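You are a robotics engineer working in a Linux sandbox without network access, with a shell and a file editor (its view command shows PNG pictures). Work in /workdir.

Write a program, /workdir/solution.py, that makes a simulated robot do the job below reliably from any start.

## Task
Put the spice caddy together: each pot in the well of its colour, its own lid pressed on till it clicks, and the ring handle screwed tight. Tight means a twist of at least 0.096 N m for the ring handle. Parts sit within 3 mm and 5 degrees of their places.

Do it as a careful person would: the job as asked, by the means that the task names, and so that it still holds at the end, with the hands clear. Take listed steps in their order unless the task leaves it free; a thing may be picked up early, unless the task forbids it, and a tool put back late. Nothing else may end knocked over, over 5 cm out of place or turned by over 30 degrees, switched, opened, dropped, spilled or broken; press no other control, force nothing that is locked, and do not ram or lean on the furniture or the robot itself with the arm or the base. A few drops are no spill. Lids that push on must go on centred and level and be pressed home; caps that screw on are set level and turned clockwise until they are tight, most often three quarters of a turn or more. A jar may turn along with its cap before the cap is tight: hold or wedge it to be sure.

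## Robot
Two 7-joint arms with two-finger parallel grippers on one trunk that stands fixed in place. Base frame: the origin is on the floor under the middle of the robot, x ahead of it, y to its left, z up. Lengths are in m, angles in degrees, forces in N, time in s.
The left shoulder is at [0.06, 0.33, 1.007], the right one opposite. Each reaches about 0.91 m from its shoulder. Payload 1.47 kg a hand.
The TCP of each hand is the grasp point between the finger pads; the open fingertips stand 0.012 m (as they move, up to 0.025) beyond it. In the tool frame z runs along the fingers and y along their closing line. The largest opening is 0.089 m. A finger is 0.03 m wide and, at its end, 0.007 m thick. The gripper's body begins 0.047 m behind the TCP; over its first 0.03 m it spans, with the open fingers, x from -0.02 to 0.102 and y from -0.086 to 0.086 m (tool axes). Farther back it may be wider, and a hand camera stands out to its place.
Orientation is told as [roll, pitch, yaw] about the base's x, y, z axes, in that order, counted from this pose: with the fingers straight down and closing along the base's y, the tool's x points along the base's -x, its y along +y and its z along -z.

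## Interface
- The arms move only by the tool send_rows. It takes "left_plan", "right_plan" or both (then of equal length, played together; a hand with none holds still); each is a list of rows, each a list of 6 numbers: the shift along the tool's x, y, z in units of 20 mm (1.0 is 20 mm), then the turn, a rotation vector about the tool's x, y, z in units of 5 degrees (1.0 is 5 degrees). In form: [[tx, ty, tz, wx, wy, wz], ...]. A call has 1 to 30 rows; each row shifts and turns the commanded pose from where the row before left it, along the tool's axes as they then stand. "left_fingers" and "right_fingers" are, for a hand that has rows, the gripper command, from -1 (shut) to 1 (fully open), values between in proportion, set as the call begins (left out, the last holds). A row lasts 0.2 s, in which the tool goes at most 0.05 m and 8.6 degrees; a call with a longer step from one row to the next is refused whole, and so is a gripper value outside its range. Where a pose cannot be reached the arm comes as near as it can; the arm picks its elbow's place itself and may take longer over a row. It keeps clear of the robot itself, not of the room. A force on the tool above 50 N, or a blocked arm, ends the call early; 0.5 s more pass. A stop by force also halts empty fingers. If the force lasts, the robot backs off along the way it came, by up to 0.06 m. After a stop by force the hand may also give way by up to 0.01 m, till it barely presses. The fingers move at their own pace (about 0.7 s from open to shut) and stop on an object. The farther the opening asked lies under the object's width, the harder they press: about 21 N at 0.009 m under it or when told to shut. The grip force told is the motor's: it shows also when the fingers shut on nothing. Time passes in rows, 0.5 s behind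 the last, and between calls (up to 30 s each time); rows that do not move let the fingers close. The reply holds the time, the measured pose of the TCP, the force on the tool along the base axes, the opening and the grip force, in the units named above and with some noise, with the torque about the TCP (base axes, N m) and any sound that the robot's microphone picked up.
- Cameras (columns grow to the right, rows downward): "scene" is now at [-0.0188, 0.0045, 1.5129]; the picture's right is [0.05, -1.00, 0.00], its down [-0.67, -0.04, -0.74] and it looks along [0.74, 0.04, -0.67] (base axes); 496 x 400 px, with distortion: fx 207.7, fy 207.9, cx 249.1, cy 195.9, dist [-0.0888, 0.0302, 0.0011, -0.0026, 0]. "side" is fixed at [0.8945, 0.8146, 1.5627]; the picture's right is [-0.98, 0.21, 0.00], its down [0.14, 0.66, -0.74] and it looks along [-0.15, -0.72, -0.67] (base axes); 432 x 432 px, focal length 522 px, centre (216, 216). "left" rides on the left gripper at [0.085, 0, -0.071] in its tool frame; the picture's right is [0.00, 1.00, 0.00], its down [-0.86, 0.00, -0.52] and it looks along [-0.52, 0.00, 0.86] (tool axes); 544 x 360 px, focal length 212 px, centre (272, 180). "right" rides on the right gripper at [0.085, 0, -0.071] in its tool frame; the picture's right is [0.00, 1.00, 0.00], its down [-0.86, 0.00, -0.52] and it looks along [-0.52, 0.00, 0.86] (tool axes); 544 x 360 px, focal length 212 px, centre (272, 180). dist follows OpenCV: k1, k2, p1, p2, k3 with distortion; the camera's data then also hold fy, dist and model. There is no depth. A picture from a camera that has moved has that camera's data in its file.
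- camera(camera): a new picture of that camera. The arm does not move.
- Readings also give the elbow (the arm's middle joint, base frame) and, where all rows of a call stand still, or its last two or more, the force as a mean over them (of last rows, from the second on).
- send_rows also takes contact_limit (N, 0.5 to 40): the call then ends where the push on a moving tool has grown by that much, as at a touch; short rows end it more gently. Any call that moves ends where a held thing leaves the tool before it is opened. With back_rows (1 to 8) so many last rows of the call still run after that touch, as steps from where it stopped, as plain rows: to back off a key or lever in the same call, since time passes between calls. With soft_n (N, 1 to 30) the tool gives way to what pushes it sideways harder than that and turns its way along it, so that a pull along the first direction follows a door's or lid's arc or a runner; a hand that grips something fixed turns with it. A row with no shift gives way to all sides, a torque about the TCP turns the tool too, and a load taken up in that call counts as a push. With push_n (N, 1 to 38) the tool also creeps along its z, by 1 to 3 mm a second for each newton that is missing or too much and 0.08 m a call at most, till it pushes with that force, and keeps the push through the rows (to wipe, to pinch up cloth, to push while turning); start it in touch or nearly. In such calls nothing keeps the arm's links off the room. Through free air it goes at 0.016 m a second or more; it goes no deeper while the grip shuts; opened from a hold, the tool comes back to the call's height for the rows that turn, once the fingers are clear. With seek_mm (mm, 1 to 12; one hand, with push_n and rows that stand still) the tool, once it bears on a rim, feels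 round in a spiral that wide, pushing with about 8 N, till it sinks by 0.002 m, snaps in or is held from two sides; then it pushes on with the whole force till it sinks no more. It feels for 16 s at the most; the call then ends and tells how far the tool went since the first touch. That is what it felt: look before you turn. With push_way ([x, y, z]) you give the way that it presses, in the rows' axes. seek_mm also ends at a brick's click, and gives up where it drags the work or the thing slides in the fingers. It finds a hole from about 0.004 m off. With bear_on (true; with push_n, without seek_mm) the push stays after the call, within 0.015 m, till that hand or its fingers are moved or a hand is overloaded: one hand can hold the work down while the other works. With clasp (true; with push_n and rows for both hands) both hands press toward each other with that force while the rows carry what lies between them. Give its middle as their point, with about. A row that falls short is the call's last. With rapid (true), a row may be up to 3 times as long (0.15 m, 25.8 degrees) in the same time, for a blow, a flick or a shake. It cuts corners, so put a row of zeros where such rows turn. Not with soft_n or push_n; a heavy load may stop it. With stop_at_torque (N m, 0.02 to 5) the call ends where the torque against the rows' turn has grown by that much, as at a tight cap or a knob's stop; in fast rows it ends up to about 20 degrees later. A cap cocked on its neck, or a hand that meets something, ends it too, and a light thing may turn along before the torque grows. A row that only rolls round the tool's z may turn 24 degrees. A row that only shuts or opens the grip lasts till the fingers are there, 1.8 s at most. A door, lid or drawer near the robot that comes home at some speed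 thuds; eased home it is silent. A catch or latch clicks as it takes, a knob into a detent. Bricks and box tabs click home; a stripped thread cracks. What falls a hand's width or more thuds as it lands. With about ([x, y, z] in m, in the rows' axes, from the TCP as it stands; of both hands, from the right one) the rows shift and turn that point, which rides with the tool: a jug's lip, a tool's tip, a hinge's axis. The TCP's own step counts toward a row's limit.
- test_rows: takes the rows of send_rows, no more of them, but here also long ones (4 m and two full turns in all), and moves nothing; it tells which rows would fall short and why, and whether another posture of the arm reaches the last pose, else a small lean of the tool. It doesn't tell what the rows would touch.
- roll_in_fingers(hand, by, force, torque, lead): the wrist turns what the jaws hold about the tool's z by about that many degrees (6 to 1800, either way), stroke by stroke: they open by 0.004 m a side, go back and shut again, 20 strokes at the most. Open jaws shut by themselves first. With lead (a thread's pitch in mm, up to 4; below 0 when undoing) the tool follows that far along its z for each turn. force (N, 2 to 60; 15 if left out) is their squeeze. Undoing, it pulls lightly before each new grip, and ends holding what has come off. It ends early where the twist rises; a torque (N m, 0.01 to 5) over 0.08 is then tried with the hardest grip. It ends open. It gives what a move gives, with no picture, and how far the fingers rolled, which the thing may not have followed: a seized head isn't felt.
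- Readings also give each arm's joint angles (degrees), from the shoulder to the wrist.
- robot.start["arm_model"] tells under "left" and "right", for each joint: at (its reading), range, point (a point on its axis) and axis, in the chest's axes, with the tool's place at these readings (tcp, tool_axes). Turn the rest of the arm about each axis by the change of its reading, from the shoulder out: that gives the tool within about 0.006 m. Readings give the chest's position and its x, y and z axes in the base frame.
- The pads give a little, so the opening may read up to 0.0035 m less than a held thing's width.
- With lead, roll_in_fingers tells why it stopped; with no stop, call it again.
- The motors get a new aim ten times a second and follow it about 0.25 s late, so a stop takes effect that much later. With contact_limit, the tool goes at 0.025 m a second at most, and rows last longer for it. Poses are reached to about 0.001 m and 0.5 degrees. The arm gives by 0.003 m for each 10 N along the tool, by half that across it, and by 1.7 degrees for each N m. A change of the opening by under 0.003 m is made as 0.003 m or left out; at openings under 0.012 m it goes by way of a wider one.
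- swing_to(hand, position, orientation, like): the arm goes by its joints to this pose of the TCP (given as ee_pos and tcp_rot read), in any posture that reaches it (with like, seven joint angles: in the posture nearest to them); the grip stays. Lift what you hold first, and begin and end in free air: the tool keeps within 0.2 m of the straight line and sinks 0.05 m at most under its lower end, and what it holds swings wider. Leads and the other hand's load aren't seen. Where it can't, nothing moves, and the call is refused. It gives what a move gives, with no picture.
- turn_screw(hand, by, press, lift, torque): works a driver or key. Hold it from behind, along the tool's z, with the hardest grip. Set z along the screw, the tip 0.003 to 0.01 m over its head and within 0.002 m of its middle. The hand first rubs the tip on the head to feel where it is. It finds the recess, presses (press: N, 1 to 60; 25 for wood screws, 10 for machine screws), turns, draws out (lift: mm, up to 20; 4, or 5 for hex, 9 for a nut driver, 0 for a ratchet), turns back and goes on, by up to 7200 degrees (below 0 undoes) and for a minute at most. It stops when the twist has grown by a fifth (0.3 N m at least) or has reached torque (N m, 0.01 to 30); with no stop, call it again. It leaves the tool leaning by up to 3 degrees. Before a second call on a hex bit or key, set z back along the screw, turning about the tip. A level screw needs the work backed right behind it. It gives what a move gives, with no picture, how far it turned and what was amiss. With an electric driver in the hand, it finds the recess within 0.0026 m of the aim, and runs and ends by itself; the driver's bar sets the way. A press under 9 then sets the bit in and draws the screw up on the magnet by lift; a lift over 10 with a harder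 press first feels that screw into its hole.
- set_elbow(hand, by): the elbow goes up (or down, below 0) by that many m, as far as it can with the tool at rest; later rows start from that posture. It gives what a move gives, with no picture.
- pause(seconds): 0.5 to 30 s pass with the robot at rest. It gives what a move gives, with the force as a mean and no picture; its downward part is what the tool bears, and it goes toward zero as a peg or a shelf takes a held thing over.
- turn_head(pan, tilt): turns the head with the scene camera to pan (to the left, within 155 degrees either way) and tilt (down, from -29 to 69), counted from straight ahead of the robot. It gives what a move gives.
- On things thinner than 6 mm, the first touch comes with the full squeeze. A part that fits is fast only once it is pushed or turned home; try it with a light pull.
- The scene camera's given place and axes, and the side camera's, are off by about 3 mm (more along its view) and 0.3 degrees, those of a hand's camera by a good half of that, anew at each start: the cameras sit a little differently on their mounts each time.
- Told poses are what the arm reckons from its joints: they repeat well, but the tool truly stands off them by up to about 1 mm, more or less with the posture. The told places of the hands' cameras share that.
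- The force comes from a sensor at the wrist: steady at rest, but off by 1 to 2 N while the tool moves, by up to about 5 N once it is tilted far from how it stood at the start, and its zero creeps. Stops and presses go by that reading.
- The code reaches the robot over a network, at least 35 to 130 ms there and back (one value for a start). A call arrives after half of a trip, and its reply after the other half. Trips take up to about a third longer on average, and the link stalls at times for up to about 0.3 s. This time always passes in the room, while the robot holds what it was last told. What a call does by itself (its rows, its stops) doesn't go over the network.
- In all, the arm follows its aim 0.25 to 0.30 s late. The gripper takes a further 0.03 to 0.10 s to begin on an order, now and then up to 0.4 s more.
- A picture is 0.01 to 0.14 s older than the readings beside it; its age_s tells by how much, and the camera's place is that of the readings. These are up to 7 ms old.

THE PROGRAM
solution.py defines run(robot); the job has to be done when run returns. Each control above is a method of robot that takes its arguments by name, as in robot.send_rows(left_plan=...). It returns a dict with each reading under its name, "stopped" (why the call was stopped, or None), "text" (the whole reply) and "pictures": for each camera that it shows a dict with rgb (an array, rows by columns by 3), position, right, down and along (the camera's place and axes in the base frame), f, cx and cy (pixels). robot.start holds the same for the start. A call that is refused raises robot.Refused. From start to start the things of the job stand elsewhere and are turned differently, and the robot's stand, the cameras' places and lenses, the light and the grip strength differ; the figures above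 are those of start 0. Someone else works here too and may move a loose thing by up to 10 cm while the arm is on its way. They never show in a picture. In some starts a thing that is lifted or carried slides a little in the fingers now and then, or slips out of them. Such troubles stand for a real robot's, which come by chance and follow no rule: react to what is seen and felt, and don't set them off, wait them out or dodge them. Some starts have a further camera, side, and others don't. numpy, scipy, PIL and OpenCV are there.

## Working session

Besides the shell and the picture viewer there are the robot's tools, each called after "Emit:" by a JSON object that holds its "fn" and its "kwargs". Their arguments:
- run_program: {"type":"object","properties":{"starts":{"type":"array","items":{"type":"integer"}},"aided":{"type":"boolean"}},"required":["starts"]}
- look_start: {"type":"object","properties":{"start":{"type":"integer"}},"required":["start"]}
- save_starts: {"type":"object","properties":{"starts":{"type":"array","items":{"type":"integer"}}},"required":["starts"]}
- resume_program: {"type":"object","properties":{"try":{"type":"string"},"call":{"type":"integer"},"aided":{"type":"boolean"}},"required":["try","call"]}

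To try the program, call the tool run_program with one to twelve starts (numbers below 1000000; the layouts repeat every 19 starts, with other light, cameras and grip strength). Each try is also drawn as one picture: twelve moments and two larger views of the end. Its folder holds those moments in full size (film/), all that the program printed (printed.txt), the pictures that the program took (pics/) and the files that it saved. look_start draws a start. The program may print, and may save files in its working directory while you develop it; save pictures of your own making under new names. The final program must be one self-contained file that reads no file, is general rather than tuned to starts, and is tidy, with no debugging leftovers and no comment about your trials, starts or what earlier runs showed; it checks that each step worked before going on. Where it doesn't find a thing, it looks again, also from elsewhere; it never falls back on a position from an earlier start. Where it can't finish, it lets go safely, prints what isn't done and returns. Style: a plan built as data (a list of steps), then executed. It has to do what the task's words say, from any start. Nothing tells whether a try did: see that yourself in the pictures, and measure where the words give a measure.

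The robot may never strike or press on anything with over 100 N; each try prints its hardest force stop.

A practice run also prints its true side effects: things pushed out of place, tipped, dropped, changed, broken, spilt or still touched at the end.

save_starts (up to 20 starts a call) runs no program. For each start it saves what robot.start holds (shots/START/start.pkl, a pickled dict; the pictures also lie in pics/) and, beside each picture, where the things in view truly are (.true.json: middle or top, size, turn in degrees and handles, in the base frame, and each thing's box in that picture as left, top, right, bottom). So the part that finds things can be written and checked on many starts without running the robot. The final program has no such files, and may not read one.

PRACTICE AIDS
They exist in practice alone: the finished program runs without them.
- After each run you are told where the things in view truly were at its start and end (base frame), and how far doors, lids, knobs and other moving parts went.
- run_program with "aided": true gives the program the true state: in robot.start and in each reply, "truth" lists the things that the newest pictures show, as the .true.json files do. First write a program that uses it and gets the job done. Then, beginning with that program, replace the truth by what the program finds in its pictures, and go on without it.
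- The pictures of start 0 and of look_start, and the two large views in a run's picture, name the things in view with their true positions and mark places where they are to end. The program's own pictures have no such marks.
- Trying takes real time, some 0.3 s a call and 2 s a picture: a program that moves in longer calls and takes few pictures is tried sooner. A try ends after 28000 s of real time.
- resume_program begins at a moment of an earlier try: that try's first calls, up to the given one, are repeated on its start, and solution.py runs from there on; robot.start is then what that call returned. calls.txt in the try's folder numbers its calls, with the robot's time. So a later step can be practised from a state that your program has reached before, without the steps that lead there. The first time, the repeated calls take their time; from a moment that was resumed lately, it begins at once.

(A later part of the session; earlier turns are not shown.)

```bash
cd /workdir; ls; ls dev runs; cat dev/lib1.py
```

```text
dev
log.txt
pics
runs
shots
solution.py
start0
dev:
e1.py
e2.py
e3.py
e4.py
fcal.py
lg
lib0.py
lib1.py
m.png
m0.png
m1.png
m2.png
mont.py
mont2.py
show.py
side0.png
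summ.py
t.py
vw.py

runs:
002_start0
004_start0
004_start10
004_start17
004_start3
005_start3
006_start3
007_start3
import pickle, time
import numpy as np
from scipy.spatial.transform import Rotation as Rot
np.set_printoptions(suppress=True, linewidth=200, precision=4)
UP = np.array([0., 0., 1.])
def rot(v): return Rot.from_rotvec(v).as_matrix()
def way(deg): return np.array([np.cos(np.radians(deg)), np.sin(np.radians(deg)), 0.])
def bearing(v): return float(np.degrees(np.arctan2(v[1], v[0])))
def frame(heading, tilt=0., lean=None):
    lean = heading if lean is None else lean
    return rot(way(lean - 90) * np.radians(tilt)) @ rot(UP * np.radians(heading)) @ np.diag([1., -1., -1.])
def split(R):
    axis = np.cross(-UP, R[:, 2]); s = np.linalg.norm(axis)
    swing = axis / max(s, 1e-9) * np.arctan2(s, -R[2, 2])
    h = bearing((rot(-swing) @ R)[:, 0])
    return np.r_[swing[:2], np.radians((h + 190) % 360 - 190)]
def join(a): return rot([a[0], a[1], 0]) @ rot([0, 0, a[2]]) @ np.diag([1., -1., -1.])
def told(r): return Rot.from_euler('xyz', r, degrees=True).as_matrix() @ np.diag([-1., 1., -1.])
_log = open('log.txt', 'w')
def print(*a): _log.write(' '.join(map(str, a)) + '\n'); _log.flush()
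class Bot:
    def __init__(s, robot):
        s.r = robot; s.last = {}; s.truth = {}; s.take(robot.start)
        s.cmd = {h: s.pose(h) for h in ('left', 'right')}
        s.sh = {'left': np.array([.06, .33, 1.007]), 'right': np.array([.06, -.33, 1.007])}
    def take(s, rep):
        s.last.update(rep)
        for t in rep.get('truth') or []: s.truth[t['name']] = t
        return rep
    def T(s, n): return np.array(s.truth[n]['centre'])
    def pose(s, h): return np.array(s.last[h + '_ee_pos']), told(s.last[h + '_tcp_rot'])
    def rows(s, h, stops, step=0.045, turn=8.):
        p, R = s.cmd[h]; out = []
        for q, Q in stops:
            Q = R if Q is None else Q; q = np.array(q, float)
            a, b, p0 = split(R), split(Q), p
            n = int(max(1, np.ceil(np.linalg.norm(q - p) / step), np.ceil(np.degrees(np.linalg.norm(b - a)) / turn)))
            for i in range(1, n + 1):
                p1, R1 = p0 + (q - p0) * i / n, join(a + (b - a) * i / n)
                out.append([float(v) for v in np.r_[R.T @ (p1 - p) / .02, Rot.from_matrix(R.T @ R1).as_rotvec(degrees=True) / 5]])
                p, R = p1, R1
        return out, (p, R)
    def path(s, h, stops, fingers=None, step=0.045, turn=8., still=0, **kw):
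        rows, end = s.rows(h, stops, step, turn)
        rows += [[0.] * 6] * still
        if fingers is not None: kw[h + '_fingers'] = float(fingers)
        for i in range(0, len(rows), 30):
            rep = s.take(s.r.send_rows(**{h + '_plan': rows[i:i + 30]}, **kw))
            if rep['stopped']: break
        p, R = s.pose(h)
        e = (p - end[0]) * 1e3; ea = Rot.from_matrix(R @ end[1].T).as_rotvec(degrees=True)
        s.cmd[h] = (p, R) if rep['stopped'] or 'out of reach' in rep['text'] else end
        extra = [l for l in rep['text'].split('\n') if not l.startswith(('left_', 'right_', 'chest', 'head', 'clock')) and 'joints allow' not in l]
        print('go', h, end[0].round(4), 'err', e.round(1), ea.round(1), s.brief(h), kw or '', extra or '')
        return rep
    def go(s, h, p, R=None, **kw): return s.path(h, [(p, R)], **kw)
    def by(s, h, d, **kw): return s.go(h, s.cmd[h][0] + np.array(d), None, **kw)
    def brief(s, h):
        l = s.last
        return f"t={l['clock']} F={l[h+'_wrist_force']} M={l[h+'_moment']} o={l[h+'_opening']} g={l[h+'_finger_force']} j={[round(v) for v in l[h+'_joint angles']]}"
    def grip(s, h, w): return s.by(h, [0, 0, 0], fingers=float(np.clip(w / .0445 - 1, -1, 1)))
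    def snap(s, cam, name):
        rep = s.take(s.r.camera(camera=cam))
        p = dict(rep['pictures'][cam]); p['rgb'] = np.array(p['rgb']); p['cam'] = cam
        p['read'] = {k: v for k, v in s.last.items() if k not in ('pictures', 'arm_model')}
        p['truth'] = dict(s.truth)
        pickle.dump(p, open(f'{name}.pkl', 'wb'))
        return rep
    def over(s, h, c, dist, tilt=31, dh=0, **kw):
        R = frame(bearing(c - s.sh[h]) + dh, tilt)
        along = R @ [-.517, 0, .856]
        return s.go(h, c - along * dist - R @ [.085, 0, -.0706], R, **kw)
    def sync(s, h): s.cmd[h] = s.pose(h)
    def home(s, h):
        sg = 1 if h == 'left' else -1
        p = s.cmd[h][0].copy(); p[2] = max(p[2], 1.06); s.go(h, p)
        R = frame(0, 31); e = Rot.from_matrix(R @ np.diag([-1., 1., -1.])).as_euler('xyz', degrees=True)
        rep = s.take(s.r.swing_to(hand=h, position=[.5, sg * .36, 1.05], orientation=[float(x) for x in e], like=[3. * sg, -25, 0, 135, 0, 40, 0]))
        s.cmd[h] = (np.array([.5, sg * .36, 1.05]), R)
        print('home', h, s.pose(h)[0], s.last[h + '_tcp_rot'], e, s.brief(h), rep['stopped'])
def tip(w): return np.sqrt(.055**2 - (w / 2 - .008)**2) - .0297
WELL = dict(blue=45, white=135, red=225, green=315)
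def tcp_for(point, R, w, back=.003):
    fwd = R[:, 0] * [1, 1, 0]; fwd /= np.linalg.norm(fwd)
    return point - fwd * back - R @ [-.015, 0, tip(w)]
def flat(p, z): return np.array([p[0], p[1], z])
def down(R): return [float(v) for v in R.T @ -UP]
```

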